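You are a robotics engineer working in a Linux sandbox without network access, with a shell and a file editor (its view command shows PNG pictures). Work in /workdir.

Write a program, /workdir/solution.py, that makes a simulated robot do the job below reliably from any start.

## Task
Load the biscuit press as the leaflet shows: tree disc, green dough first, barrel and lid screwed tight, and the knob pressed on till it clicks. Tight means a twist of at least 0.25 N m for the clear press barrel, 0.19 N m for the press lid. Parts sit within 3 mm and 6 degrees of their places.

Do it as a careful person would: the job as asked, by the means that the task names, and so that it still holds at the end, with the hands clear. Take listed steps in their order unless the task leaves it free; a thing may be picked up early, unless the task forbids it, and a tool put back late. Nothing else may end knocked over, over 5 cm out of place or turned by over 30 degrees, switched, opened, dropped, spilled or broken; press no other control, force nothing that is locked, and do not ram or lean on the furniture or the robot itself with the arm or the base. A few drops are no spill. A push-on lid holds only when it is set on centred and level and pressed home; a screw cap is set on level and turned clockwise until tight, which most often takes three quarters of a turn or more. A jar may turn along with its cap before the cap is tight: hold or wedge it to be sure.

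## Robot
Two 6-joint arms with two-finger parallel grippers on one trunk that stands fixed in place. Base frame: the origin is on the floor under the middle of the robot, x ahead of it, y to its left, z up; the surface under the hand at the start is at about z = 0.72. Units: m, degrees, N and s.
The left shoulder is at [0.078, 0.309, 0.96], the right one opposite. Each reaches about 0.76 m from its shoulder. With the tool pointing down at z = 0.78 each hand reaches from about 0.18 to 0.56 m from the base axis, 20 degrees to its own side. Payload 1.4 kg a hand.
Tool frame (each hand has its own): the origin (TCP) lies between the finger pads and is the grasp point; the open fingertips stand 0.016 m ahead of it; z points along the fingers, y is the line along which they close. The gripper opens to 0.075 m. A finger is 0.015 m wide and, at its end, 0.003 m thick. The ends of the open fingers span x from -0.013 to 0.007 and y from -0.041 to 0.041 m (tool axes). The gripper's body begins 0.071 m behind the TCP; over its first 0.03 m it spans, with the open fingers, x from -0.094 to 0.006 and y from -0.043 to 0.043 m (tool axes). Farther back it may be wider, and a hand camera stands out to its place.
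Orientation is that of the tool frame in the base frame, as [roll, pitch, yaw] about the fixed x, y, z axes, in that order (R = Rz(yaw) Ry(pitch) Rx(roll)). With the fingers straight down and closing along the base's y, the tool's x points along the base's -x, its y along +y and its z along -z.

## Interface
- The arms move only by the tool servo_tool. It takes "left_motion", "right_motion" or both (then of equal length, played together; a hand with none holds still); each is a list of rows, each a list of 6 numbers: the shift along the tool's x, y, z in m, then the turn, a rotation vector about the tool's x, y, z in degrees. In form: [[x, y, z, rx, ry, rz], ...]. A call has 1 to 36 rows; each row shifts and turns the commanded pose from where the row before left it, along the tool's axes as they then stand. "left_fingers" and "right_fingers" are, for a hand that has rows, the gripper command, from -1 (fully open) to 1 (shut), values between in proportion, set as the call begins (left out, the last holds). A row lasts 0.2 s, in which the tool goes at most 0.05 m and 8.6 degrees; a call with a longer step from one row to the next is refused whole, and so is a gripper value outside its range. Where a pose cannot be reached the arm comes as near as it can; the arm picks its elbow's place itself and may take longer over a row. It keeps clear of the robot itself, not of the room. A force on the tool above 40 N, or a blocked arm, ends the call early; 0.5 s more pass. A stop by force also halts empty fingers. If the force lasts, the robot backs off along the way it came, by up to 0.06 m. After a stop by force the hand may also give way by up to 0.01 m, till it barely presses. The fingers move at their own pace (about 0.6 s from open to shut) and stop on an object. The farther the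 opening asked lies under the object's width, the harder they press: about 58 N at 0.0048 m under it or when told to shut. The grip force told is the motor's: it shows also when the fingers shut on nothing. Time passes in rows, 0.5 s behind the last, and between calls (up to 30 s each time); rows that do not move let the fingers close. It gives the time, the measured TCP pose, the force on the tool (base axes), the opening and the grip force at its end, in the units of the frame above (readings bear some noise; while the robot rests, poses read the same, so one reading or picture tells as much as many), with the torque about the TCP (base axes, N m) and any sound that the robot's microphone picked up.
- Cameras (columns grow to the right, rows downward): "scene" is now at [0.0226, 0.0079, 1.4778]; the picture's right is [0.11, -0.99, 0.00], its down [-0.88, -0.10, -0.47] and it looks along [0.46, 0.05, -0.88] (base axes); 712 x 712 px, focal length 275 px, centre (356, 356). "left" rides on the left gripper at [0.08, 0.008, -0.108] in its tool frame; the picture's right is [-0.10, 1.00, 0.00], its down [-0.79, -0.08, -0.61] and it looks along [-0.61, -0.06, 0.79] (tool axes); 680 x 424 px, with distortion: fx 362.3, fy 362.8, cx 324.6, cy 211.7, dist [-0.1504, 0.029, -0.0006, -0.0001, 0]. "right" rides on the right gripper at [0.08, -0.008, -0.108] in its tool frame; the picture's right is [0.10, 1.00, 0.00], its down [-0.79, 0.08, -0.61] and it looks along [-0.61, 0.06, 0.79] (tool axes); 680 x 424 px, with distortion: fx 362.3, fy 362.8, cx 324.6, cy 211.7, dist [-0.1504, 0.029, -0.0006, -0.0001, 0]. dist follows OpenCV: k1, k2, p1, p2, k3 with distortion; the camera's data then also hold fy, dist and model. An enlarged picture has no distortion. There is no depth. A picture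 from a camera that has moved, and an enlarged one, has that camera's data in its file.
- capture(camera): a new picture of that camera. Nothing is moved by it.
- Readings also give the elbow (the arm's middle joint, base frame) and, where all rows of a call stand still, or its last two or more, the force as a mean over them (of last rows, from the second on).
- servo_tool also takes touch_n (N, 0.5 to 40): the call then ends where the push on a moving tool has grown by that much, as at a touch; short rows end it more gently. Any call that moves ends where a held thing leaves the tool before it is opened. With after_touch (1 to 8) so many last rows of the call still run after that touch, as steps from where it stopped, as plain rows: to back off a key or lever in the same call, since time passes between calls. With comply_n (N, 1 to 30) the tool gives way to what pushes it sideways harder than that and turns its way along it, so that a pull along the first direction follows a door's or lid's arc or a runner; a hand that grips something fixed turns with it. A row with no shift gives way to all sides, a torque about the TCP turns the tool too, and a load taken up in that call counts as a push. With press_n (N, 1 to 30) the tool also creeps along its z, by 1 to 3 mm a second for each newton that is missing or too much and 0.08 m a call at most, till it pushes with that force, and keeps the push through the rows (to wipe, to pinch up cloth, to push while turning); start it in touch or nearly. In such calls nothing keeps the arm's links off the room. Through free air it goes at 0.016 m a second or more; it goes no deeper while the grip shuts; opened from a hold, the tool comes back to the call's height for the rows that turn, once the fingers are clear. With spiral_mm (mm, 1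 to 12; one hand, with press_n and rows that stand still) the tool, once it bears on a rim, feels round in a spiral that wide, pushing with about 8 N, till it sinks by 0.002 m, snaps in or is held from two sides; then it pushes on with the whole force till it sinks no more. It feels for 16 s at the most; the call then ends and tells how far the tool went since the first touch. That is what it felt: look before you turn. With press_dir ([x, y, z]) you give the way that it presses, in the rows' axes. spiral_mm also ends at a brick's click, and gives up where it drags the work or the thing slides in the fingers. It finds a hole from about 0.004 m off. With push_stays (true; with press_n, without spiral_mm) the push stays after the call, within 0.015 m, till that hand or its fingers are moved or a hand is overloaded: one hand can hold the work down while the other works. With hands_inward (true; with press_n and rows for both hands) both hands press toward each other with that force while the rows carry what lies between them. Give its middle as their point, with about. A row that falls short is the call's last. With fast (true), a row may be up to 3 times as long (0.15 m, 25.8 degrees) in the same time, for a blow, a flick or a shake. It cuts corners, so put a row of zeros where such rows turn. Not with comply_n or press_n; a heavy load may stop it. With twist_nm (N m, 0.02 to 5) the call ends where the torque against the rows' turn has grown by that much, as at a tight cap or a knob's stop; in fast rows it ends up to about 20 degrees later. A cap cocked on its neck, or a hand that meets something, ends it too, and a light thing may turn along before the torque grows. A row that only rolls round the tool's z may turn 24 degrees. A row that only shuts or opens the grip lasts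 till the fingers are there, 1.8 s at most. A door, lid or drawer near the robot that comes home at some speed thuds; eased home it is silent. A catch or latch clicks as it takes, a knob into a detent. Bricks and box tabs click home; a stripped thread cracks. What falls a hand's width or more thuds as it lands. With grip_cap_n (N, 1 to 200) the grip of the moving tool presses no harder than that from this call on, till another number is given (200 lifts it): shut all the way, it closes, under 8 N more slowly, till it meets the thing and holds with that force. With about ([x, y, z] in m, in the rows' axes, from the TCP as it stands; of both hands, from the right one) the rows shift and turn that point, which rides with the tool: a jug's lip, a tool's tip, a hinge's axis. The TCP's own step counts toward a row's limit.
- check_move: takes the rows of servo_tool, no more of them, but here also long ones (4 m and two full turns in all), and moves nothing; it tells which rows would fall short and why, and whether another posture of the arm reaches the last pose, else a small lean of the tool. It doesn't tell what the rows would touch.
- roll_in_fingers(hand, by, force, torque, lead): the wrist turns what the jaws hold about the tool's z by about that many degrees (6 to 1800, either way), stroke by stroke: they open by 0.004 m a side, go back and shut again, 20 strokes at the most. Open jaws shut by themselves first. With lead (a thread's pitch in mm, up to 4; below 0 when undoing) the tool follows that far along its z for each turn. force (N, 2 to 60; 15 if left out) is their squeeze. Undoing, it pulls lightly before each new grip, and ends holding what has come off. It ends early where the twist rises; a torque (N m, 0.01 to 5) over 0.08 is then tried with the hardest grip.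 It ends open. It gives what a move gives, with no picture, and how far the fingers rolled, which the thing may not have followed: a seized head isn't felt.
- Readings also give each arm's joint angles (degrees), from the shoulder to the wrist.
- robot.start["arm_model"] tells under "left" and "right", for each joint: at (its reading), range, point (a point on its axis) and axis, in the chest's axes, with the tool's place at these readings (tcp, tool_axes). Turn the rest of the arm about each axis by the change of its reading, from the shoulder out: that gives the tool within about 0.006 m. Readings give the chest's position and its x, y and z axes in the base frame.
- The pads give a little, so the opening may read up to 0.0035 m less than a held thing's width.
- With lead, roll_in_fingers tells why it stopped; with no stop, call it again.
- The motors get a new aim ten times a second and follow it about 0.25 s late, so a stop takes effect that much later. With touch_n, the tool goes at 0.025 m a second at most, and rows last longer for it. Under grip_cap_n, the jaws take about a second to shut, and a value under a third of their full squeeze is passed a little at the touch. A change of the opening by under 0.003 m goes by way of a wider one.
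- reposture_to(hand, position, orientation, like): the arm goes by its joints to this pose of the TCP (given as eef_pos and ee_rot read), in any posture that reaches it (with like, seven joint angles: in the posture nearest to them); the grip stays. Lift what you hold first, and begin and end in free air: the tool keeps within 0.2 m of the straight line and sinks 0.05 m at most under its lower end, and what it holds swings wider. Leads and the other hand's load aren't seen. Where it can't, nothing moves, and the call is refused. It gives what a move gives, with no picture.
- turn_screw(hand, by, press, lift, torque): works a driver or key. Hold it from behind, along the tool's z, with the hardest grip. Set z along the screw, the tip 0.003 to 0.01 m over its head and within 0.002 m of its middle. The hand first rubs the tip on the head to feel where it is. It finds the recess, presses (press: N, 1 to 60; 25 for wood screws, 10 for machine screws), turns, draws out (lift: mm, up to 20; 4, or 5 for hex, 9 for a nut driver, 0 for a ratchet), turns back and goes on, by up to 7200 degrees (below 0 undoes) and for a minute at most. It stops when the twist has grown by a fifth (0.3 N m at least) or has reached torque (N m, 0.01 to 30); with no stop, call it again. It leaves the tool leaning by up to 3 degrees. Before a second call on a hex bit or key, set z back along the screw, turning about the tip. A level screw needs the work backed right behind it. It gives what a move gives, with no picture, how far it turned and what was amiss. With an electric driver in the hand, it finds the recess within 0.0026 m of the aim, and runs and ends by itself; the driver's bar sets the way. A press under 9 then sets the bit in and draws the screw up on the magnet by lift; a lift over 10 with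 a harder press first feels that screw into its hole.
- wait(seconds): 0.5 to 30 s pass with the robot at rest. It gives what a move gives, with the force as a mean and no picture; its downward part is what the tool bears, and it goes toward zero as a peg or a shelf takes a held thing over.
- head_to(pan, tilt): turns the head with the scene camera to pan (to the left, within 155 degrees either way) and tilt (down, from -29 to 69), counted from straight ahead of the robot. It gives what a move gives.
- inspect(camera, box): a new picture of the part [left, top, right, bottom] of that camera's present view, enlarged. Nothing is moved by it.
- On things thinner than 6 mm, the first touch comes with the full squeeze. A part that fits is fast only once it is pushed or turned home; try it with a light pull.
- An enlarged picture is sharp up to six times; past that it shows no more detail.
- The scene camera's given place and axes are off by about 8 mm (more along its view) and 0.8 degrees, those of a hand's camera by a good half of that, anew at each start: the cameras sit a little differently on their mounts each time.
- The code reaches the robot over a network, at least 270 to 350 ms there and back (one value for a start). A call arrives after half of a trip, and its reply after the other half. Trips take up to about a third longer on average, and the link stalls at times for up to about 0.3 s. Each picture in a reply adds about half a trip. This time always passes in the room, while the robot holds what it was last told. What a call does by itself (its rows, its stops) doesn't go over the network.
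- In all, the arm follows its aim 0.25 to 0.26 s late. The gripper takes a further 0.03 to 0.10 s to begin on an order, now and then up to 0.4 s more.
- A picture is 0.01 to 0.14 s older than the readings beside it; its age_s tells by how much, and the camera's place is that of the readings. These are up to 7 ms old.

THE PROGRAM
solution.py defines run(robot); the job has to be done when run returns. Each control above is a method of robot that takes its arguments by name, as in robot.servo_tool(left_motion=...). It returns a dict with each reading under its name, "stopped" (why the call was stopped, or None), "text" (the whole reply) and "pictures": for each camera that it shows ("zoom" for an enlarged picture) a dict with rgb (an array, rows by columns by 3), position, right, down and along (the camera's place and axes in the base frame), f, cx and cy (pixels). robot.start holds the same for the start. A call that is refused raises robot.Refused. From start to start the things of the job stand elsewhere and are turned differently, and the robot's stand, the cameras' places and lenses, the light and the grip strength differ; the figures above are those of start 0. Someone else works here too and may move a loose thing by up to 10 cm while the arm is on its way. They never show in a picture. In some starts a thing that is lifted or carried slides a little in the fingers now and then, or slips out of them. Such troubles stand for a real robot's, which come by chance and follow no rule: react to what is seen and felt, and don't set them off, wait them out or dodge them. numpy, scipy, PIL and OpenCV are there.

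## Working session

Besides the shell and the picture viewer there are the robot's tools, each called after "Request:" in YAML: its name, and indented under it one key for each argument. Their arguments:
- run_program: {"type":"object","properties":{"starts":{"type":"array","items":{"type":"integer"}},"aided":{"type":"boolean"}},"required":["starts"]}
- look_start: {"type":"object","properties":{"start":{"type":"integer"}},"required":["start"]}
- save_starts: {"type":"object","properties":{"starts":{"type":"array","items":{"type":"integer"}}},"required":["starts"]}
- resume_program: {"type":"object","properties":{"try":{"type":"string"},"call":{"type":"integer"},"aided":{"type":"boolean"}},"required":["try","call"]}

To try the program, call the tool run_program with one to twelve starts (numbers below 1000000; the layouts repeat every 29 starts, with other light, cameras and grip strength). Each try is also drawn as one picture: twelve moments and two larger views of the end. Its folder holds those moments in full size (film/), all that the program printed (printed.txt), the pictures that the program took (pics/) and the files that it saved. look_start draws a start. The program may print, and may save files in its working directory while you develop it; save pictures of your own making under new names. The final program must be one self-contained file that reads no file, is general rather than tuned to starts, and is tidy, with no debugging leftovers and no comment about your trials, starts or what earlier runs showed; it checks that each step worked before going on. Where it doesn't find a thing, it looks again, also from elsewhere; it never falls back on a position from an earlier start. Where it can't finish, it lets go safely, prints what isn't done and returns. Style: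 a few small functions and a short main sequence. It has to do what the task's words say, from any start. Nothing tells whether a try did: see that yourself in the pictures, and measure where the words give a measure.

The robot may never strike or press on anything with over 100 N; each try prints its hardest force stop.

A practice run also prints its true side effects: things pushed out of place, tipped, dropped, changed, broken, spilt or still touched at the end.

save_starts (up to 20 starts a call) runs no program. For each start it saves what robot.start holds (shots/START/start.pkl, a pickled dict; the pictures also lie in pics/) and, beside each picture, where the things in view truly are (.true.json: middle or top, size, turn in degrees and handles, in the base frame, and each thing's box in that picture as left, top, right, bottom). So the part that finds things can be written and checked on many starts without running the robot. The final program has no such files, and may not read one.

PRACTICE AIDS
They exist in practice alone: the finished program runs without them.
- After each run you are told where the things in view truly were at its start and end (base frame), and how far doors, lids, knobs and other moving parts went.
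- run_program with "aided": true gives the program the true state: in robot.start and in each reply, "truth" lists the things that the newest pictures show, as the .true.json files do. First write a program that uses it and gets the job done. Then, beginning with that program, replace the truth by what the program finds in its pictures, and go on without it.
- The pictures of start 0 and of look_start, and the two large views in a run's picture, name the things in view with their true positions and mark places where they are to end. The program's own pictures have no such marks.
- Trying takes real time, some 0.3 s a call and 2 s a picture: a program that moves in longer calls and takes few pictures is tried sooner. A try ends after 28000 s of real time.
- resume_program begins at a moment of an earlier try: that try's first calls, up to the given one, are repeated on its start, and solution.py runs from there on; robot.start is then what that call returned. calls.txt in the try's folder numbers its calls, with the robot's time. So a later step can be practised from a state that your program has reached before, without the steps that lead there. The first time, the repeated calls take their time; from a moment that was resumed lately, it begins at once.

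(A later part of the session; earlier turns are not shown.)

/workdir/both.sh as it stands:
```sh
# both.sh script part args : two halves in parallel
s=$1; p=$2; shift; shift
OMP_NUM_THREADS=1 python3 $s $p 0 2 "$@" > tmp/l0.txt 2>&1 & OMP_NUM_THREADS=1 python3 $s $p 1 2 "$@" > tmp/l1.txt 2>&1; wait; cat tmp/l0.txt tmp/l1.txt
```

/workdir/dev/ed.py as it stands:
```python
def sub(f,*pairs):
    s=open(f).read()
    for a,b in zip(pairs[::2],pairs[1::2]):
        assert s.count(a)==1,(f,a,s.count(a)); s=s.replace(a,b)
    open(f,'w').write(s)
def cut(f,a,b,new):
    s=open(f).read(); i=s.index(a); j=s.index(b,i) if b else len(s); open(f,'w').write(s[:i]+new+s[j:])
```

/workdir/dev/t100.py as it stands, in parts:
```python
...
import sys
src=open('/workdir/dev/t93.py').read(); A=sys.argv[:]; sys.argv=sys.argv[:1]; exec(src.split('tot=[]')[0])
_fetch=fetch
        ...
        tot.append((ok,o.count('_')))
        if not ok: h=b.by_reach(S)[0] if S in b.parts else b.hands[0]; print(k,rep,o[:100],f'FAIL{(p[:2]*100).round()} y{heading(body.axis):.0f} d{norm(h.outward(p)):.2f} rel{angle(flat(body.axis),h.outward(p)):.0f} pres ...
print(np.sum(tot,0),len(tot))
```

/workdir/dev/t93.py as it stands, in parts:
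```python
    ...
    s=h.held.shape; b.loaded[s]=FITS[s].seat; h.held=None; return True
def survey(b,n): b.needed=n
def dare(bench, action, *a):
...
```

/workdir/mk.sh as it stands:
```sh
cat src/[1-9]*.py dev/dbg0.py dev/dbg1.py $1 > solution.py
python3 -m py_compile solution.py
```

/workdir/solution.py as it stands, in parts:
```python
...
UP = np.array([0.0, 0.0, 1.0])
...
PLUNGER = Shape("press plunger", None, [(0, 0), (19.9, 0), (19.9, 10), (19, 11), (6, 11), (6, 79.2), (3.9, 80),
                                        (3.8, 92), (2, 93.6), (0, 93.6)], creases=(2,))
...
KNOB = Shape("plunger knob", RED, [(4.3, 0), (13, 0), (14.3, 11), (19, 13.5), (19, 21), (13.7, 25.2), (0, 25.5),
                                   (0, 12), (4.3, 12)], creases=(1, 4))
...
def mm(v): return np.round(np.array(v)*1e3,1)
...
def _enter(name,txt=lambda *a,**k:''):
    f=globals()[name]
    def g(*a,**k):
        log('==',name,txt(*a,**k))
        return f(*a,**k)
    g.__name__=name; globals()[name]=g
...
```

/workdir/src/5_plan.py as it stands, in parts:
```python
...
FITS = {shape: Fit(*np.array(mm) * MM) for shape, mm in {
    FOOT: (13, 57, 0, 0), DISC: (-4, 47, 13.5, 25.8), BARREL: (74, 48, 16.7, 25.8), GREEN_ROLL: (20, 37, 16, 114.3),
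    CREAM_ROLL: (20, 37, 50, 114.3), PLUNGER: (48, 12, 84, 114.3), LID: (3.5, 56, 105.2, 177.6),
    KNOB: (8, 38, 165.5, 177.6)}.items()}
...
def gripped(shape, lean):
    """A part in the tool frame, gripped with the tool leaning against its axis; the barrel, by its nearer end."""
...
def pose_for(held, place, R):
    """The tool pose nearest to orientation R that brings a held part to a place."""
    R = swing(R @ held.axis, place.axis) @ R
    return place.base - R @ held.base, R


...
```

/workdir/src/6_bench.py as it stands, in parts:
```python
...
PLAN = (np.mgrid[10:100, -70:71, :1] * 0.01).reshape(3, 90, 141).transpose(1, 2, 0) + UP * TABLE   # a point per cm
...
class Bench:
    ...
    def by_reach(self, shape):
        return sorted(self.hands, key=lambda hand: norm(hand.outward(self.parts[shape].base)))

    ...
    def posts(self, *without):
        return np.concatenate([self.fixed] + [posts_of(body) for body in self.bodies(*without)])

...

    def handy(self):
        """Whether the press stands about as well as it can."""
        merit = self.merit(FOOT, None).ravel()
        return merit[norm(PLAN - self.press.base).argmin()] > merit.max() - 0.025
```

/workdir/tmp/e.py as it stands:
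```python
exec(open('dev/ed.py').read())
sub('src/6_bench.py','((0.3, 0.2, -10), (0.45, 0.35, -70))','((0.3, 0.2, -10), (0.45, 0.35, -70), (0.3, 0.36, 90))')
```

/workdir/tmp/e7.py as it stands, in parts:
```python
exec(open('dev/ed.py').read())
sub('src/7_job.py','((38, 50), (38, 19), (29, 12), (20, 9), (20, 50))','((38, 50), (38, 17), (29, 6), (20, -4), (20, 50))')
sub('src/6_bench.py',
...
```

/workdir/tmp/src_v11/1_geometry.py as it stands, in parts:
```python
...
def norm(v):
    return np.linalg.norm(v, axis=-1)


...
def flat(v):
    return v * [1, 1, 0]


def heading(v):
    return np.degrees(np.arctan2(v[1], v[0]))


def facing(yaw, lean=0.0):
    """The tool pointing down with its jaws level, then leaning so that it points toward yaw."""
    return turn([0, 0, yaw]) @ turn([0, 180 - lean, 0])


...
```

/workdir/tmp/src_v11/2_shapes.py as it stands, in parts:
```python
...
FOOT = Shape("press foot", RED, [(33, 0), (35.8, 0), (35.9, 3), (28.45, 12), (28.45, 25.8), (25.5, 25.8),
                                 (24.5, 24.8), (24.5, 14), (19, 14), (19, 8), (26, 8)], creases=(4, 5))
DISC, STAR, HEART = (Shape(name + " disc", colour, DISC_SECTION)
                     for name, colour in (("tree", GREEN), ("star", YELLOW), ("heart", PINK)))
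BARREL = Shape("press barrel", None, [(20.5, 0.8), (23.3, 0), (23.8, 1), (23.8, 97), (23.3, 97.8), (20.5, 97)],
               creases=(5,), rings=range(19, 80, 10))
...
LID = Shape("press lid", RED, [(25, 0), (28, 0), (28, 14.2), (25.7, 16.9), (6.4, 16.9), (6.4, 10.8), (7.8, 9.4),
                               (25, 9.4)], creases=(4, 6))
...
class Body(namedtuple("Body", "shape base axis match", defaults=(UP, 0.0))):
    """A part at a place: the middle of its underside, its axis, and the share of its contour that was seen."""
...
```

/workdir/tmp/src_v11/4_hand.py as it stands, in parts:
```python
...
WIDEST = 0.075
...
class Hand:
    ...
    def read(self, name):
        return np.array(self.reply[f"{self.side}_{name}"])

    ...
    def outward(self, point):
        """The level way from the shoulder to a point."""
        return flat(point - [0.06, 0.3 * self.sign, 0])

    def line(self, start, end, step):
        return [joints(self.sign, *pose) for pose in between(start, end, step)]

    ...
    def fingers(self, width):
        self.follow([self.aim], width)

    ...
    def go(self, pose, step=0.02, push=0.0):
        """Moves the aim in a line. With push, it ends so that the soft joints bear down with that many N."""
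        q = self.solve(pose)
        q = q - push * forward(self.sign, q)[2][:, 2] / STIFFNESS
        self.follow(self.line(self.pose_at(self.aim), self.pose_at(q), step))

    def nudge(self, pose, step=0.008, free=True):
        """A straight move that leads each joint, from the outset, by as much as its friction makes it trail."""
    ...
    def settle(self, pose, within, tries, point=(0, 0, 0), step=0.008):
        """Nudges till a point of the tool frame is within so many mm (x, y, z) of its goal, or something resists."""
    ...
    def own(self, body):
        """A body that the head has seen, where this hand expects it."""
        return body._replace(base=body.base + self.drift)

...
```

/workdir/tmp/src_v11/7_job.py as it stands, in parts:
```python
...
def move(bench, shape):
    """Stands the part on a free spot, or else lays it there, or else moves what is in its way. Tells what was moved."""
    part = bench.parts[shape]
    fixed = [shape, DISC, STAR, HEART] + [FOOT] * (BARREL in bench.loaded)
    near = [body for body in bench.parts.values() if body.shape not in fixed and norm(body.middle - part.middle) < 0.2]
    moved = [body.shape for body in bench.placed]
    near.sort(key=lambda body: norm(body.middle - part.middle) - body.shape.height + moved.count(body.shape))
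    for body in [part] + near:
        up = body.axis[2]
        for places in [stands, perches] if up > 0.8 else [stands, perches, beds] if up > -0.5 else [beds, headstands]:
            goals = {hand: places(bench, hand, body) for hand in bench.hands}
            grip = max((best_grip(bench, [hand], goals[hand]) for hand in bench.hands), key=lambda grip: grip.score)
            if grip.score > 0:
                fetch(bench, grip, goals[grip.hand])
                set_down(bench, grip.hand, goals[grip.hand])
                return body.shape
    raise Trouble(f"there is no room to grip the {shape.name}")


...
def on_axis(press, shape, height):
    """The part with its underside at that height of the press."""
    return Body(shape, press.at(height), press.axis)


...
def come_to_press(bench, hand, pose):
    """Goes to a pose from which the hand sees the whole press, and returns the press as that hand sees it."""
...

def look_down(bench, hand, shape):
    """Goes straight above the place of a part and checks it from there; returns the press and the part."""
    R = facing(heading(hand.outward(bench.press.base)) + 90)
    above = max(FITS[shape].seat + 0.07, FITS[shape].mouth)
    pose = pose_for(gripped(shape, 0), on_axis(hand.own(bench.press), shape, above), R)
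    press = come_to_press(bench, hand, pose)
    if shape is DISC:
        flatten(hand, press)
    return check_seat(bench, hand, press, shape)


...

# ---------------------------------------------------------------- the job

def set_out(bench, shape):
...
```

```bash
cd /workdir && time sh both.sh dev/t100.py green 2 0.08;  time sh both.sh dev/t100.py plunger 2 0.05
```

```text
22 0  lidR15_ # # # FAIL[28.  2.] y72 d0.35 rel125 press0.06 leaf0.49
[29 27] 30
11 0  pluR30_ # # # FAIL[66.  1.] y35 d0.66 rel60 press0.33 leaf0.08
[27 26] 28
6 1  lidR15_ # # # FAIL[68. -5.] y143 d0.66 rel121 press0.35 leaf0.05
[29 44] 30
1 0  lidL15_ lidL15_ lidL10_ lidL15_ # # # FAIL[39.  5.] y-70 d0.41 rel32 press0.07 leaf0.37
9 1  knoL15_ knoL15_ knoL10_ knoL20_ # # # FAIL[37. -6.] y61 d0.39 rel22 press0.07 leaf0.46
15 1  # # # FAIL[64. -1.] y104 d0.65 rel77 press0.27 leaf0.35
[25 49] 28
real	2m6.901s
user	3m55.999s
sys	0m1.642s

real	2m11.543s
user	3m57.223s
sys	0m1.983s
```

```bash
cd /workdir && python3 - <<'E'
exec(open('dev/ed.py').read())
sub('src/7_job.py','''    part = bench.parts[shape]
    fixed = [shape, DISC, STAR, HEART] + [FOOT] * (BARREL in bench.loaded)
    near = [body for body in bench.parts.values() if body.shape not in fixed and norm(body.middle - part.middle) < 0.2]
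    moved = [body.shape for body in bench.placed]
''','''    part, fixed, moved = bench.parts[shape], (shape, DISC, STAR, HEART), [body.shape for body in bench.placed]
    near = [body for body in bench.parts.values() if body.shape not in fixed and norm(body.middle - part.middle) < 0.2]
''','''    near.sort(key=lambda body: norm(body.middle - part.middle) - body.shape.height + moved.count(body.shape))
    for body in [part] + near:
''','''    near.sort(key=lambda body: norm(body.middle - part.middle) - body.shape.height + moved[1:].count(body.shape))
    for body in [part] + near:
        if body.shape is FOOT and BARREL in bench.loaded:
            return slide_press(bench, bench.retreat(part))
''','''# ---------------------------------------------------------------- the job
''','''def slide_press(bench, place):
    """Grips the loaded press from above and slides it to a place nearby."""
    hand = bench.by_reach(FOOT)[0]
    press = come_above(bench, hand, LID)
    p, R = pose_for(gripped(LID, 0), on_axis(press, LID, FITS[LID].seat - 0.004), hand.pose[1])
    hand.settle((p, R), (2, 2, 2), 5)
    hand.fingers(0)
    hand.nudge((p + flat(place - bench.press.base), R), free=False)
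    hand.go(hand.pose)
    hand.fingers(WIDEST)
    bench.parts[FOOT] = Body(FOOT, place)
    bench.placed.append(bench.parts[FOOT])


# ---------------------------------------------------------------- the job
''','''def look_down(bench, hand, shape):
    """Goes straight above the place of a part and checks it from there; returns the press and the part."""
    R = facing(heading(hand.outward(bench.press.base)) + 90)
    above = max(FITS[shape].seat + 0.07, FITS[shape].mouth)
    pose = pose_for(gripped(shape, 0), on_axis(hand.own(bench.press), shape, above), R)
    press = come_to_press(bench, hand, pose)
''','''def come_above(bench, hand, shape):
    """Goes straight above the place of a part; returns the press as seen from there."""
    R = facing(heading(hand.outward(bench.press.base)) + 90)
    above = max(FITS[shape].seat + 0.07, FITS[shape].mouth)
    return come_to_press(bench, hand, pose_for(gripped(shape, 0), on_axis(hand.own(bench.press), shape, above), R))


def look_down(bench, hand, shape):
    """Checks a part from straight above; returns the press and the part."""
    press = come_above(bench, hand, shape)
''')
sub('src/6_bench.py','''    def handy(self):
''','''    def retreat(self, part):
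        """A place for the press that is close by, but farther from a part."""
        merit = self.merit(FOOT, None) + 2 * norm(PLAN - part.middle) - (norm(PLAN - self.press.base) > 0.1)
        return PLAN.reshape(-1, 3)[merit.argmax()]

    def handy(self):
''')
sub('dev/t93.py','def survey(b,n)','''def slide_press(b,place):
    global o; P=b.posts(FOOT); line=np.linspace(b.press.base,place,10)[2:]; gap=(norm(line[:,None,:2]-P[:,:2])-P[:,3]).min()-.036
    o+=f' SLIDE{((place-b.press.base)[:2]*100).round()}g{gap*1e3:.0f}r{min(norm(h.outward(place)) for h in b.hands):.2f}x{place[0]:.2f}'; b.parts[FOOT]=Body(FOOT,place); b.placed.append(b.parts[FOOT])
def survey(b,n)''')
sub('dev/t100.py',"if not ok: h=","if not ok or 'SLIDE' in o: h=","f'FAIL{","'OK' if ok else f'FAIL{","o[:100]","o[:160]")
E
time sh both.sh dev/t100.py knob 3 0.08
```

```text
10 1  SLIDE[-4.  9.]g17r0.41x0.34 knoR45 OK
10 2  SLIDE[-5.  8.]g83r0.40x0.33 knoR15_ knoR15 OK
16 2  SLIDE[  0. -10.]g26r0.34x0.34 knoR45 OK
18 0  SLIDE[-4. -9.]g50r0.32x0.33 knoL35_ knoL25 OK
[45 23] 45
1 2  SLIDE[4. 9.]g22r0.38x0.38 knoR45 OK
19 1  SLIDE[-4. -9.]g23r0.30x0.33 knoR45 OK
27 1  SLIDE[-2.  9.]g14r0.35x0.31 knoR25_ knoR15 OK
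27 2  SLIDE[  0. -10.]g16r0.31x0.33 knoR45 OK
[42 22] 42
real	2m28.486s
user	4m39.524s
sys	0m1.983s
```

```bash
cd /workdir && python3 - <<'E'
exec(open('dev/ed.py').read())
sub('src/7_job.py','moved[1:].count','moved.count','return slide_press(bench, bench.retreat(part))','return shift_press(bench, bench.retreat(part))')
cut('src/7_job.py','def slide_press','# ---------------------------------------------------------------- the job','''def shift_press(bench, place):
    """Grips the loaded press from above and sets it down at a place close by."""
    hand, way = bench.by_reach(FOOT)[0], flat(place - bench.press.base)
    press = come_above(bench, hand, LID)
    p, R = pose_for(gripped(LID, 0), on_axis(press, LID, FITS[LID].seat - 0.006), hand.pose[1])
    hand.settle((p, R), (2, 2, 2), 5)
    hand.fingers(0)
    for shift in (UP * 0.012, way + UP * 0.012, way - UP * 0.003):
        hand.nudge((p + shift, R), free=False)
    hand.go(hand.pose)
    hand.fingers(WIDEST)
    bench.parts[FOOT] = Body(FOOT, place)
    bench.placed.append(bench.parts[FOOT])


''')
sub('dev/t93.py','def slide_press','def shift_press')
E
cat > dev/xshift.py <<'E'
_load=load; SHIFTED=[]
_enter('shift_press',lambda b,p:(mm(b.press.base),mm(p)))
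def load(bench,shape):
    if shape in (GREEN_ROLL,PLUNGER,LID,KNOB) and shape not in SHIFTED and shape in bench.parts:
        SHIFTED.append(shape); return shift_press(bench,bench.retreat(bench.parts[shape]))
    return _load(bench,shape)
E
sh mk.sh dev/xshift.py; echo "LIMIT=2600" >> solution.py; cat dev/xdrop4.py
```

```text
_follow=Hand.follow; DROPS=None
def follow(self,path,width=None):
    global DROPS,RNG
    if DROPS is None:
        RNG=np.random.default_rng(int(SPY.start['pictures']['scene']['rgb'].sum())); S=list(FITS)
        DROPS=[S[i] for i in RNG.choice([1,3,4,5,6,7],3,replace=False)]
    if self.held and self.held.shape in DROPS and len(path)>9 and width is None:
        DROPS.remove(self.held.shape); k=int(RNG.integers(6,min(14,len(path))))
        _follow(self,list(path[:k])+[path[k]+np.r_[0,0,0,RNG.normal(0,6,3)]])
        _follow(self,[self.aim],WIDEST); log('== DROPPED',self.held.shape.name); _follow(self,[self.aim],0)
        raise Trouble('DROPPED '+self.held.shape.name)
    return _follow(self,path,width)
Hand.follow=follow
```

```bash
cd /workdir && sed 's/DROPS=\[S\[i\] for i in RNG.choice(\[1,3,4,5,6,7\],3,replace=False)\]/DROPS=[BARREL]/; s/RNG.normal(0,6,3)/RNG.normal(0,14,3)/' dev/xdrop4.py > dev/xdrop5.py && cat dev/xdrop5.py dev/xshift.py > tmp/x.py && sh mk.sh tmp/x.py; echo "LIMIT=2600" >> solution.py; grep -n "DROPS=" solution.py
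```

```text
1628:_follow=Hand.follow; DROPS=None
1633:        DROPS=[BARREL]
```

Request:
run_program:
  starts: [80,81,83,106,107,108,109,111,112,114,115,116]
  aided: true

```text
start 80: the program ran to its end; ended at 1160 s after 786 calls; force stops 0; side effects: none; picture: runs/065_start80/film.png
truly, at the start (base frame, m): biscuit press foot middle [0.294, 0.037, 0.733], turned 172.0 degrees; tree disc middle [0.459, 0.164, 0.741], turned -90.0 degrees; green dough roll middle [0.324, 0.152, 0.737], turned 92.0 degrees; cream dough roll middle [0.556, 0.017, 0.737], turned -50.0 degrees; press plunger middle [0.638, 0.015, 0.767], turned 125.0 degrees; clear press barrel middle [0.538, -0.194, 0.769], turned -35.0 degrees; press lid middle [0.434, 0.006, 0.728], turned -94.0 degrees; plunger knob middle [0.625, -0.207, 0.733], turned -151.0 degrees; heart disc middle [0.46, 0.244, 0.741], turned -90.0 degrees; disc holder middle [0.459, 0.164, 0.73], turned 0.0 degrees; star disc middle [0.458, 0.084, 0.741], turned -90.0 degrees; dough board middle [0.56, 0.21, 0.724], turned 0.0 degrees
truly, at the end (base frame, m): biscuit press foot middle [0.337, -0.413, 0.733], turned -10.0 degrees; tree disc middle [0.338, -0.413, 0.735], turned 69.0 degrees; green dough roll middle [0.337, -0.413, 0.754], turned 25.0 degrees; cream dough roll middle [0.335, -0.412, 0.788], turned -65.0 degrees; press plunger middle [0.337, -0.413, 0.852], turned 72.0 degrees; clear press barrel middle [0.337, -0.413, 0.786], turned 127.0 degrees; press lid middle [0.337, -0.413, 0.834], turned -96.0 degrees; plunger knob middle [0.337, -0.413, 0.899], turned 119.0 degrees; heart disc middle [0.46, 0.244, 0.741], turned -90.0 degrees; disc holder middle [0.459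, 0.164, 0.73], turned 0.0 degrees
DROPPED press barrel
stopped in row 13 (right hand): the held thing left the tool; the commanded pose is now the measured one
done

start 81: the program ran to its end; ended at 1024 s after 728 calls; force stops 0; side effects: none; picture: runs/065_start81/film.png
truly, at the start (base frame, m): biscuit press foot middle [0.374, 0.135, 0.733], turned 166.0 degrees; tree disc middle [0.403, 0.313, 0.741], turned -91.0 degrees; green dough roll middle [0.602, 0.161, 0.737], turned -102.0 degrees; cream dough roll middle [0.244, 0.14, 0.737], turned -39.0 degrees; press plunger middle [0.406, -0.248, 0.767], turned 147.0 degrees; clear press barrel middle [0.565, -0.152, 0.769], turned -53.0 degrees; press lid middle [0.268, -0.089, 0.728], turned -27.0 degrees; plunger knob middle [0.525, 0.142, 0.733], turned -119.0 degrees; star disc middle [0.401, 0.233, 0.741], turned -91.0 degrees; disc holder middle [0.403, 0.313, 0.73], turned -1.0 degrees; dough board middle [0.51, 0.31, 0.724], turned 0.0 degrees; heart disc middle [0.404, 0.393, 0.741], turned -91.0 degrees
truly, at the end (base frame, m): biscuit press foot middle [0.332, 0.034, 0.733], turned 57.0 degrees; tree disc middle [0.332, 0.035, 0.735], turned 60.0 degrees; green dough roll middle [0.331, 0.036, 0.754], turned 127.0 degrees; cream dough roll middle [0.331, 0.033, 0.788], turned -70.0 degrees; press plunger middle [0.332, 0.034, 0.852], turned 158.0 degrees; clear press barrel middle [0.332, 0.034, 0.786], turned -168.0 degrees; press lid middle [0.332, 0.034, 0.834], turned 68.0 degrees; plunger knob middle [0.332, 0.034, 0.899], turned -170.0 degrees; heart disc middle [0.404, 0.393, 0.741], turned -91.0 degrees; disc holder middle [0.403, 0.313, 0.73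], turned -1.0 degrees; star disc middle [0.401, 0.233, 0.741], turned -91.0 degrees; dough board middle [0.51, 0.31, 0.724], turned 0.0 degrees; icing pen pack middle [0.4, -0.84, 0.75], turned -95.0 degrees; sprinkle tin middle [0.31, -0.88, 0.753], turned -90.0 degrees; ginger star pack middle [0.495, -0.845, 0.753], turned -86.0 degrees
there is no room to grip the press barrel
DROPPED press barrel
done

start 83: the program ran to its end; ended at 1074 s after 705 calls; force stops 0; side effects: none; picture: runs/065_start83/film.png
truly, at the start (base frame, m): biscuit press foot middle [0.489, -0.333, 0.733], turned -77.0 degrees; tree disc middle [0.354, 0.11, 0.741], turned -88.0 degrees; green dough roll middle [0.468, 0.191, 0.737], turned -68.0 degrees; cream dough roll middle [0.472, -0.214, 0.737], turned 29.0 degrees; press plunger middle [0.388, -0.129, 0.767], turned 46.0 degrees; clear press barrel middle [0.677, 0.134, 0.769], turned 9.0 degrees; press lid middle [0.579, 0.003, 0.728], turned -27.0 degrees; plunger knob middle [0.653, -0.324, 0.733], turned 158.0 degrees; star disc middle [0.358, 0.03, 0.741], turned -88.0 degrees; heart disc middle [0.351, 0.19, 0.741], turned -88.0 degrees; disc holder middle [0.354, 0.11, 0.73], turned 2.0 degrees; dough board middle [0.56, 0.16, 0.724], turned 0.0 degrees
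truly, at the end (base frame, m): biscuit press foot middle [0.346, -0.224, 0.733], turned -135.0 degrees; tree disc middle [0.346, -0.225, 0.735], turned 168.0 degrees; green dough roll middle [0.345, -0.223, 0.754], turned -170.0 degrees; cream dough roll middle [0.347, -0.225, 0.788], turned 32.0 degrees; press plunger middle [0.346, -0.224, 0.852], turned 33.0 degrees; clear press barrel middle [0.346, -0.224, 0.786], turned -60.0 degrees; press lid middle [0.346, -0.224, 0.834], turned 133.0 degrees; plunger knob middle [0.346, -0.224, 0.899], turned -132.0 degrees; heart disc middle [0.351, 0.19, 0.741], turned -88.0 degrees
the press foot is not seen where it should be
DROPPED press barrel
the press barrel is the other way round
done

start 106: the program ran to its end; ended at 1394 s after 854 calls; force stops 1, the hardest at 40 N; side effects: none; picture: runs/065_start106/film.png
truly, at the start (base frame, m): biscuit press foot middle [0.299, -0.124, 0.733], turned -28.0 degrees; tree disc middle [0.295, 0.175, 0.741], turned -86.0 degrees; green dough roll middle [0.439, 0.11, 0.737], turned 32.0 degrees; cream dough roll middle [0.386, 0.019, 0.737], turned 58.0 degrees; press plunger middle [0.447, -0.212, 0.767], turned -93.0 degrees; clear press barrel middle [0.576, 0.061, 0.769], turned 166.0 degrees; press lid middle [0.494, -0.102, 0.728], turned -165.0 degrees; plunger knob middle [0.465, 0.015, 0.733], turned -75.0 degrees; star disc middle [0.3, 0.096, 0.741], turned -86.0 degrees; disc holder middle [0.295, 0.175, 0.73], turned 4.0 degrees; heart disc middle [0.289, 0.255, 0.741], turned -86.0 degrees; dough board middle [0.51, 0.26, 0.724], turned 0.0 degrees
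truly, at the end (base frame, m): biscuit press foot middle [0.386, 0.074, 0.733], turned 153.0 degrees; tree disc middle [0.386, 0.075, 0.735], turned 179.0 degrees; green dough roll middle [0.384, 0.074, 0.754], turned -21.0 degrees; cream dough roll middle [0.387, 0.075, 0.788], turned -17.0 degrees; press plunger middle [0.386, 0.074, 0.852], turned -104.0 degrees; clear press barrel middle [0.386, 0.074, 0.786], turned -91.0 degrees; press lid middle [0.386, 0.074, 0.834], turned -13.0 degrees; plunger knob middle [0.386, 0.074, 0.899], turned -36.0 degrees; heart disc middle [0.289, 0.255, 0.741], turned -86.0 degrees; dough board middle [0.51, 0.26, 0.724], turned 0.0 degrees; disc holder middle [0.295, 0.175, 0.73], turned 4.0 degrees; icing pen pack middle [0.4, -0.89, 0.75], turned -95.0 degrees
the press foot is not seen where it should be
DROPPED press barrel
there is no room to grip the press barrel
there is no room to grip the press barrel
there is no room to grip the press barrel
there is no room to grip the press barrel
there is no room to grip the press barrel
stopped in row 5 (right hand): the force on the tool passed its limit at 40 N (the readings are from after the stop); the commanded pose is now the measured one
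done

start 107: the program ran to its end; ended at 1135 s after 757 calls; force stops 0; side effects: none; picture: runs/065_start107/film.png
truly, at the start (base frame, m): biscuit press foot middle [0.398, 0.0, 0.733], turned -148.0 degrees; tree disc middle [0.404, 0.221, 0.741], turned -121.0 degrees; green dough roll middle [0.531, 0.367, 0.737], turned -162.0 degrees; cream dough roll middle [0.612, 0.187, 0.745], turned 43.0 degrees; press plunger middle [0.413, -0.102, 0.767], turned 154.0 degrees; clear press barrel middle [0.633, 0.104, 0.769], turned -134.0 degrees; press lid middle [0.53, -0.051, 0.728], turned -103.0 degrees; plunger knob middle [0.606, -0.125, 0.733], turned -86.0 degrees; star disc middle [0.363, 0.152, 0.741], turned -121.0 degrees; disc holder middle [0.404, 0.221, 0.73], turned -31.0 degrees; heart disc middle [0.445, 0.29, 0.741], turned -121.0 degrees; dough board middle [0.618, 0.262, 0.724], turned -3.0 degrees
truly, at the end (base frame, m): biscuit press foot middle [0.271, 0.096, 0.733], turned 90.0 degrees; tree disc middle [0.272, 0.096, 0.735], turned 41.0 degrees; green dough roll middle [0.272, 0.094, 0.754], turned 81.0 degrees; cream dough roll middle [0.273, 0.096, 0.788], turned -70.0 degrees; press plunger middle [0.271, 0.097, 0.852], turned 140.0 degrees; clear press barrel middle [0.271, 0.096, 0.786], turned -169.0 degrees; press lid middle [0.271, 0.096, 0.834], turned 63.0 degrees; plunger knob middle [0.271, 0.097, 0.899], turned -6.0 degrees; heart disc middle [0.444, 0.291, 0.741], turned -121.0 degrees; disc holder middle [0.403, 0.222, 0.73], turned -31.0 degrees; star disc middle [0.362, 0.153, 0.741], turned -121.0 degrees
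the press foot is not seen where it should be
DROPPED press barrel
the press barrel is the other way round
done

start 108: the program ran to its end; ended at 1163 s after 840 calls; force stops 1, the hardest at 40 N; side effects: none; picture: runs/065_start108/film.png
truly, at the start (base frame, m): biscuit press foot middle [0.262, -0.303, 0.733], turned -80.0 degrees; tree disc middle [0.378, 0.005, 0.741], turned -64.0 degrees; green dough roll middle [0.535, 0.104, 0.745], turned -11.0 degrees; cream dough roll middle [0.542, -0.217, 0.737], turned 169.0 degrees; press plunger middle [0.572, -0.355, 0.767], turned 43.0 degrees; clear press barrel middle [0.568, -0.028, 0.769], turned 11.0 degrees; press lid middle [0.375, -0.198, 0.728], turned 31.0 degrees; plunger knob middle [0.382, -0.359, 0.733], turned -143.0 degrees; heart disc middle [0.343, 0.077, 0.741], turned -64.0 degrees; dough board middle [0.557, 0.114, 0.724], turned 1.0 degrees; star disc middle [0.412, -0.067, 0.741], turned -64.0 degrees; disc holder middle [0.378, 0.005, 0.73], turned 26.0 degrees
truly, at the end (base frame, m): biscuit press foot middle [0.418, 0.489, 0.733], turned 139.0 degrees; tree disc middle [0.418, 0.489, 0.735], turned -131.0 degrees; green dough roll middle [0.417, 0.488, 0.754], turned -5.0 degrees; cream dough roll middle [0.419, 0.49, 0.788], turned -154.0 degrees; press plunger middle [0.419, 0.489, 0.852], turned 129.0 degrees; clear press barrel middle [0.418, 0.489, 0.786], turned 60.0 degrees; press lid middle [0.418, 0.489, 0.834], turned -73.0 degrees; plunger knob middle [0.419, 0.489, 0.899], turned 11.0 degrees
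the fingers missed the press foot
DROPPED press barrel
stopped in row 7 (left hand): the held thing left the tool; the commanded pose is now the measured one
the press barrel is the other way round
stopped in row 10 (left hand): the held thing left the tool; the commanded pose is now the measured one
stopped in row 5 (right hand): the force on the tool passed its limit at 40 N (the readings are from after the stop); the commanded pose is now the measured one
done

start 109: the program ran to its end; ended at 1400 s after 280 calls; force stops 0; side effects: press barrel on the floor; picture: runs/065_start109/film.png
truly, at the start (base frame, m): biscuit press foot middle [0.294, 0.037, 0.733], turned 172.0 degrees; tree disc middle [0.459, 0.164, 0.741], turned -90.0 degrees; green dough roll middle [0.324, 0.152, 0.737], turned 92.0 degrees; cream dough roll middle [0.556, 0.017, 0.737], turned -50.0 degrees; press plunger middle [0.638, 0.015, 0.767], turned 125.0 degrees; clear press barrel middle [0.538, -0.194, 0.769], turned -35.0 degrees; press lid middle [0.434, 0.006, 0.728], turned -94.0 degrees; plunger knob middle [0.625, -0.207, 0.733], turned -151.0 degrees; heart disc middle [0.46, 0.244, 0.741], turned -90.0 degrees; disc holder middle [0.459, 0.164, 0.73], turned 0.0 degrees; star disc middle [0.458, 0.084, 0.741], turned -90.0 degrees; dough board middle [0.56, 0.21, 0.724], turned 0.0 degrees
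truly, at the end (base frame, m): biscuit press foot middle [0.329, -0.013, 0.733], turned -171.0 degrees; tree disc middle [0.328, -0.014, 0.735], turned -53.0 degrees; green dough roll middle [0.324, 0.152, 0.737], turned 92.0 degrees; cream dough roll middle [0.556, 0.017, 0.737], turned -50.0 degrees; press plunger middle [0.638, 0.015, 0.767], turned 125.0 degrees; clear press barrel middle [0.945, 1.126, 0.023], turned 25.0 degrees; press lid middle [0.434, 0.007, 0.728], turned -95.0 degrees; plunger knob middle [0.625, -0.207, 0.733], turned -151.0 degrees; heart disc middle [0.46, 0.244, 0.741], turned -90.0 degrees; disc holder middle [0.459, 0.164, 0.73], turned 0.0 degrees
DROPPED press barrel
the press barrel is not seen in its place
the press barrel is not seen in its place
the press barrel is not seen in its place
the press barrel is not seen in its place
out of time
out of time
out of time
out of time
out of time
out of time
out of time
out of time
out of time
out of time
out of time
not done: load press barrel, tighten press barrel, load green dough roll, load cream dough roll, load press plunger, load press lid, tighten press lid, load plunger knob

start 111: the program ran to its end; ended at 1227 s after 783 calls; force stops 0; side effects: none; picture: runs/065_start111/film.png
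truly, at the start (base frame, m): biscuit press foot middle [0.375, -0.031, 0.733], turned 142.0 degrees; tree disc middle [0.334, 0.455, 0.741], turned -74.0 degrees; green dough roll middle [0.472, 0.242, 0.737], turned 2.0 degrees; cream dough roll middle [0.286, 0.208, 0.737], turned 67.0 degrees; press plunger middle [0.655, -0.016, 0.767], turned 21.0 degrees; clear press barrel middle [0.384, 0.218, 0.769], turned -142.0 degrees; press lid middle [0.485, 0.132, 0.728], turned 93.0 degrees; plunger knob middle [0.499, -0.021, 0.733], turned 70.0 degrees; star disc middle [0.356, 0.378, 0.741], turned -74.0 degrees; disc holder middle [0.334, 0.455, 0.73], turned 16.0 degrees; dough board middle [0.51, 0.41, 0.724], turned 0.0 degrees; heart disc middle [0.312, 0.532, 0.741], turned -74.0 degrees
truly, at the end (base frame, m): biscuit press foot middle [0.338, -0.39, 0.733], turned 43.0 degrees; tree disc middle [0.338, -0.39, 0.735], turned 53.0 degrees; green dough roll middle [0.337, -0.39, 0.754], turned -125.0 degrees; cream dough roll middle [0.338, -0.389, 0.788], turned 43.0 degrees; press plunger middle [0.338, -0.39, 0.852], turned -85.0 degrees; clear press barrel middle [0.338, -0.39, 0.786], turned 41.0 degrees; press lid middle [0.338, -0.39, 0.834], turned -128.0 degrees; plunger knob middle [0.338, -0.39, 0.899], turned -34.0 degrees; heart disc middle [0.311, 0.532, 0.741], turned -74.0 degrees; disc holder middle [0.334, 0.455, 0.73], turned 16.0 degrees; star disc middle [0.356, 0.378, 0.741], turned -74.0 degrees; icing pen pack middle [0.4, -0.74, 0.75], turned -95.0 degrees; dough board middle [0.51, 0.41, 0.724], turned 0.0 degrees; sprinkle tin middle [0.31, -0.78, 0.753], turned -90.0 degrees; ginger star pack middle [0.495, -0.745, 0.753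], turned -86.0 degrees; red pizza box inner wall middle [0.41, -0.856, 0.741], turned to -0.0 degrees (shut 90.0, open 0.0)
truly, parts that move: red pizza box inner wall turns from 90 (shut) to 0 (open) degrees: -0 at the start, -0 to -0 on the way, -0 at the end
DROPPED press barrel
stopped in row 11 (right hand): the held thing left the tool; the commanded pose is now the measured one
the press barrel is the other way round
the press is not where it was
done

start 112: the program ran to its end; ended at 1152 s after 779 calls; force stops 0; side effects: none; picture: runs/065_start112/film.png
truly, at the start (base frame, m): biscuit press foot middle [0.489, -0.333, 0.733], turned -77.0 degrees; tree disc middle [0.354, 0.11, 0.741], turned -88.0 degrees; green dough roll middle [0.468, 0.191, 0.737], turned -68.0 degrees; cream dough roll middle [0.472, -0.214, 0.737], turned 29.0 degrees; press plunger middle [0.388, -0.129, 0.767], turned 46.0 degrees; clear press barrel middle [0.677, 0.134, 0.769], turned 9.0 degrees; press lid middle [0.579, 0.003, 0.728], turned -27.0 degrees; plunger knob middle [0.653, -0.324, 0.733], turned 158.0 degrees; star disc middle [0.358, 0.03, 0.741], turned -88.0 degrees; heart disc middle [0.351, 0.19, 0.741], turned -88.0 degrees; disc holder middle [0.354, 0.11, 0.73], turned 2.0 degrees; dough board middle [0.56, 0.16, 0.724], turned 0.0 degrees
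truly, at the end (base frame, m): biscuit press foot middle [0.326, -0.079, 0.733], turned -127.0 degrees; tree disc middle [0.326, -0.079, 0.735], turned 98.0 degrees; green dough roll middle [0.326, -0.079, 0.754], turned 144.0 degrees; cream dough roll middle [0.326, -0.08, 0.788], turned 14.0 degrees; press plunger middle [0.326, -0.078, 0.852], turned 54.0 degrees; clear press barrel middle [0.326, -0.079, 0.786], turned 147.0 degrees; press lid middle [0.326, -0.079, 0.834], turned 145.0 degrees; plunger knob middle [0.326, -0.078, 0.899], turned -121.0 degrees; heart disc middle [0.351, 0.19, 0.741], turned -88.0 degrees
DROPPED press barrel
stopped in row 16 (left hand): the held thing left the tool; the commanded pose is now the measured one
the press barrel is not where it seemed to be
stopped in row 7 (left hand): the held thing left the tool; the commanded pose is now the measured one
the green dough roll is not seen where it should be
done

start 114: the program ran to its end; ended at 1211 s after 798 calls; force stops 0; side effects: none; picture: runs/065_start114/film.png
truly, at the start (base frame, m): biscuit press foot middle [0.338, -0.261, 0.733], turned -33.0 degrees; tree disc middle [0.387, 0.118, 0.741], turned -82.0 degrees; green dough roll middle [0.239, 0.074, 0.737], turned 164.0 degrees; cream dough roll middle [0.528, -0.007, 0.738], turned 5.0 degrees; press plunger middle [0.432, -0.183, 0.767], turned 134.0 degrees; clear press barrel middle [0.462, -0.46, 0.769], turned 65.0 degrees; press lid middle [0.337, -0.14, 0.728], turned 119.0 degrees; plunger knob middle [0.472, -0.311, 0.733], turned 177.0 degrees; star disc middle [0.398, 0.038, 0.741], turned -82.0 degrees; disc holder middle [0.387, 0.118, 0.73], turned 8.0 degrees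; heart disc middle [0.376, 0.197, 0.741], turned -82.0 degrees; dough board middle [0.514, 0.112, 0.724], turned 4.0 degrees
truly, at the end (base frame, m): biscuit press foot middle [0.287, 0.081, 0.733], turned -145.0 degrees; tree disc middle [0.287, 0.08, 0.735], turned -173.0 degrees; green dough roll middle [0.287, 0.081, 0.754], turned 151.0 degrees; cream dough roll middle [0.287, 0.08, 0.788], turned 47.0 degrees; press plunger middle [0.287, 0.081, 0.852], turned 94.0 degrees; clear press barrel middle [0.287, 0.081, 0.786], turned 22.0 degrees; press lid middle [0.287, 0.081, 0.834], turned -59.0 degrees; plunger knob middle [0.287, 0.081, 0.899], turned -80.0 degrees; heart disc middle [0.375, 0.197, 0.741], turned -82.0 degrees
the press foot is not seen where it should be
DROPPED press barrel
done

start 115: the program ran to its end; ended at 1118 s after 739 calls; force stops 0; side effects: none; picture: runs/065_start115/film.png
truly, at the start (base frame, m): biscuit press foot middle [0.502, -0.113, 0.733], turned -125.0 degrees; tree disc middle [0.431, 0.19, 0.741], turned -95.0 degrees; green dough roll middle [0.502, 0.038, 0.737], turned -19.0 degrees; cream dough roll middle [0.592, 0.25, 0.745], turned 31.0 degrees; press plunger middle [0.409, -0.106, 0.767], turned -139.0 degrees; clear press barrel middle [0.614, -0.035, 0.769], turned 133.0 degrees; press lid middle [0.334, -0.224, 0.728], turned -48.0 degrees; plunger knob middle [0.549, -0.21, 0.733], turned 42.0 degrees; heart disc middle [0.438, 0.269, 0.741], turned -95.0 degrees; disc holder middle [0.431, 0.19, 0.73], turned -5.0 degrees; star disc middle [0.424, 0.11, 0.741], turned -95.0 degrees
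truly, at the end (base frame, m): biscuit press foot middle [0.334, 0.188, 0.733], turned 160.0 degrees; tree disc middle [0.334, 0.189, 0.735], turned -167.0 degrees; green dough roll middle [0.332, 0.188, 0.754], turned -14.0 degrees; cream dough roll middle [0.333, 0.187, 0.788], turned -109.0 degrees; press plunger middle [0.334, 0.188, 0.852], turned -153.0 degrees; clear press barrel middle [0.334, 0.188, 0.786], turned 127.0 degrees; press lid middle [0.334, 0.188, 0.834], turned 127.0 degrees; plunger knob middle [0.334, 0.188, 0.899], turned 113.0 degrees; heart disc middle [0.438, 0.269, 0.741], turned -95.0 degrees; disc holder middle [0.431, 0.19, 0.73], turned -5.0 degrees
DROPPED press barrel
the press barrel is the other way round
done

start 116: the program ran to its end; ended at 1064 s after 725 calls; force stops 0; side effects: none; picture: runs/065_start116/film.png
truly, at the start (base frame, m): biscuit press foot middle [0.324, -0.14, 0.733], turned 167.0 degrees; tree disc middle [0.372, 0.242, 0.741], turned -126.0 degrees; green dough roll middle [0.544, 0.133, 0.742], turned -103.0 degrees; cream dough roll middle [0.529, 0.413, 0.737], turned -5.0 degrees; press plunger middle [0.479, -0.059, 0.767], turned 107.0 degrees; clear press barrel middle [0.653, 0.164, 0.769], turned -2.0 degrees; press lid middle [0.633, -0.205, 0.728], turned -23.0 degrees; plunger knob middle [0.693, 0.071, 0.733], turned 35.0 degrees; heart disc middle [0.419, 0.307, 0.741], turned -126.0 degrees; disc holder middle [0.372, 0.242, 0.73], turned -36.0 degrees; star disc middle [0.325, 0.177, 0.741], turned -126.0 degrees; dough board middle [0.556, 0.231, 0.724], turned 3.0 degrees
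truly, at the end (base frame, m): biscuit press foot middle [0.332, -0.212, 0.733], turned 98.0 degrees; tree disc middle [0.333, -0.212, 0.735], turned 38.0 degrees; green dough roll middle [0.33, -0.213, 0.754], turned -157.0 degrees; cream dough roll middle [0.331, -0.212, 0.788], turned -135.0 degrees; press plunger middle [0.332, -0.213, 0.852], turned 103.0 degrees; clear press barrel middle [0.332, -0.212, 0.786], turned -26.0 degrees; press lid middle [0.332, -0.212, 0.834], turned 172.0 degrees; plunger knob middle [0.332, -0.213, 0.899], turned -24.0 degrees; heart disc middle [0.419, 0.307, 0.741], turned -126.0 degrees; disc holder middle [0.372, 0.242, 0.73], turned -36.0 degrees; star disc middle [0.325, 0.178, 0.741], turned -126.0 degrees; dough board middle [0.556, 0.231, 0.724], turned 3.0 degrees
stopped in row 7 (right hand): the held thing left the tool; the commanded pose is now the measured one
stopped in row 7 (left hand): the held thing left the tool; the commanded pose is now the measured one
done
```

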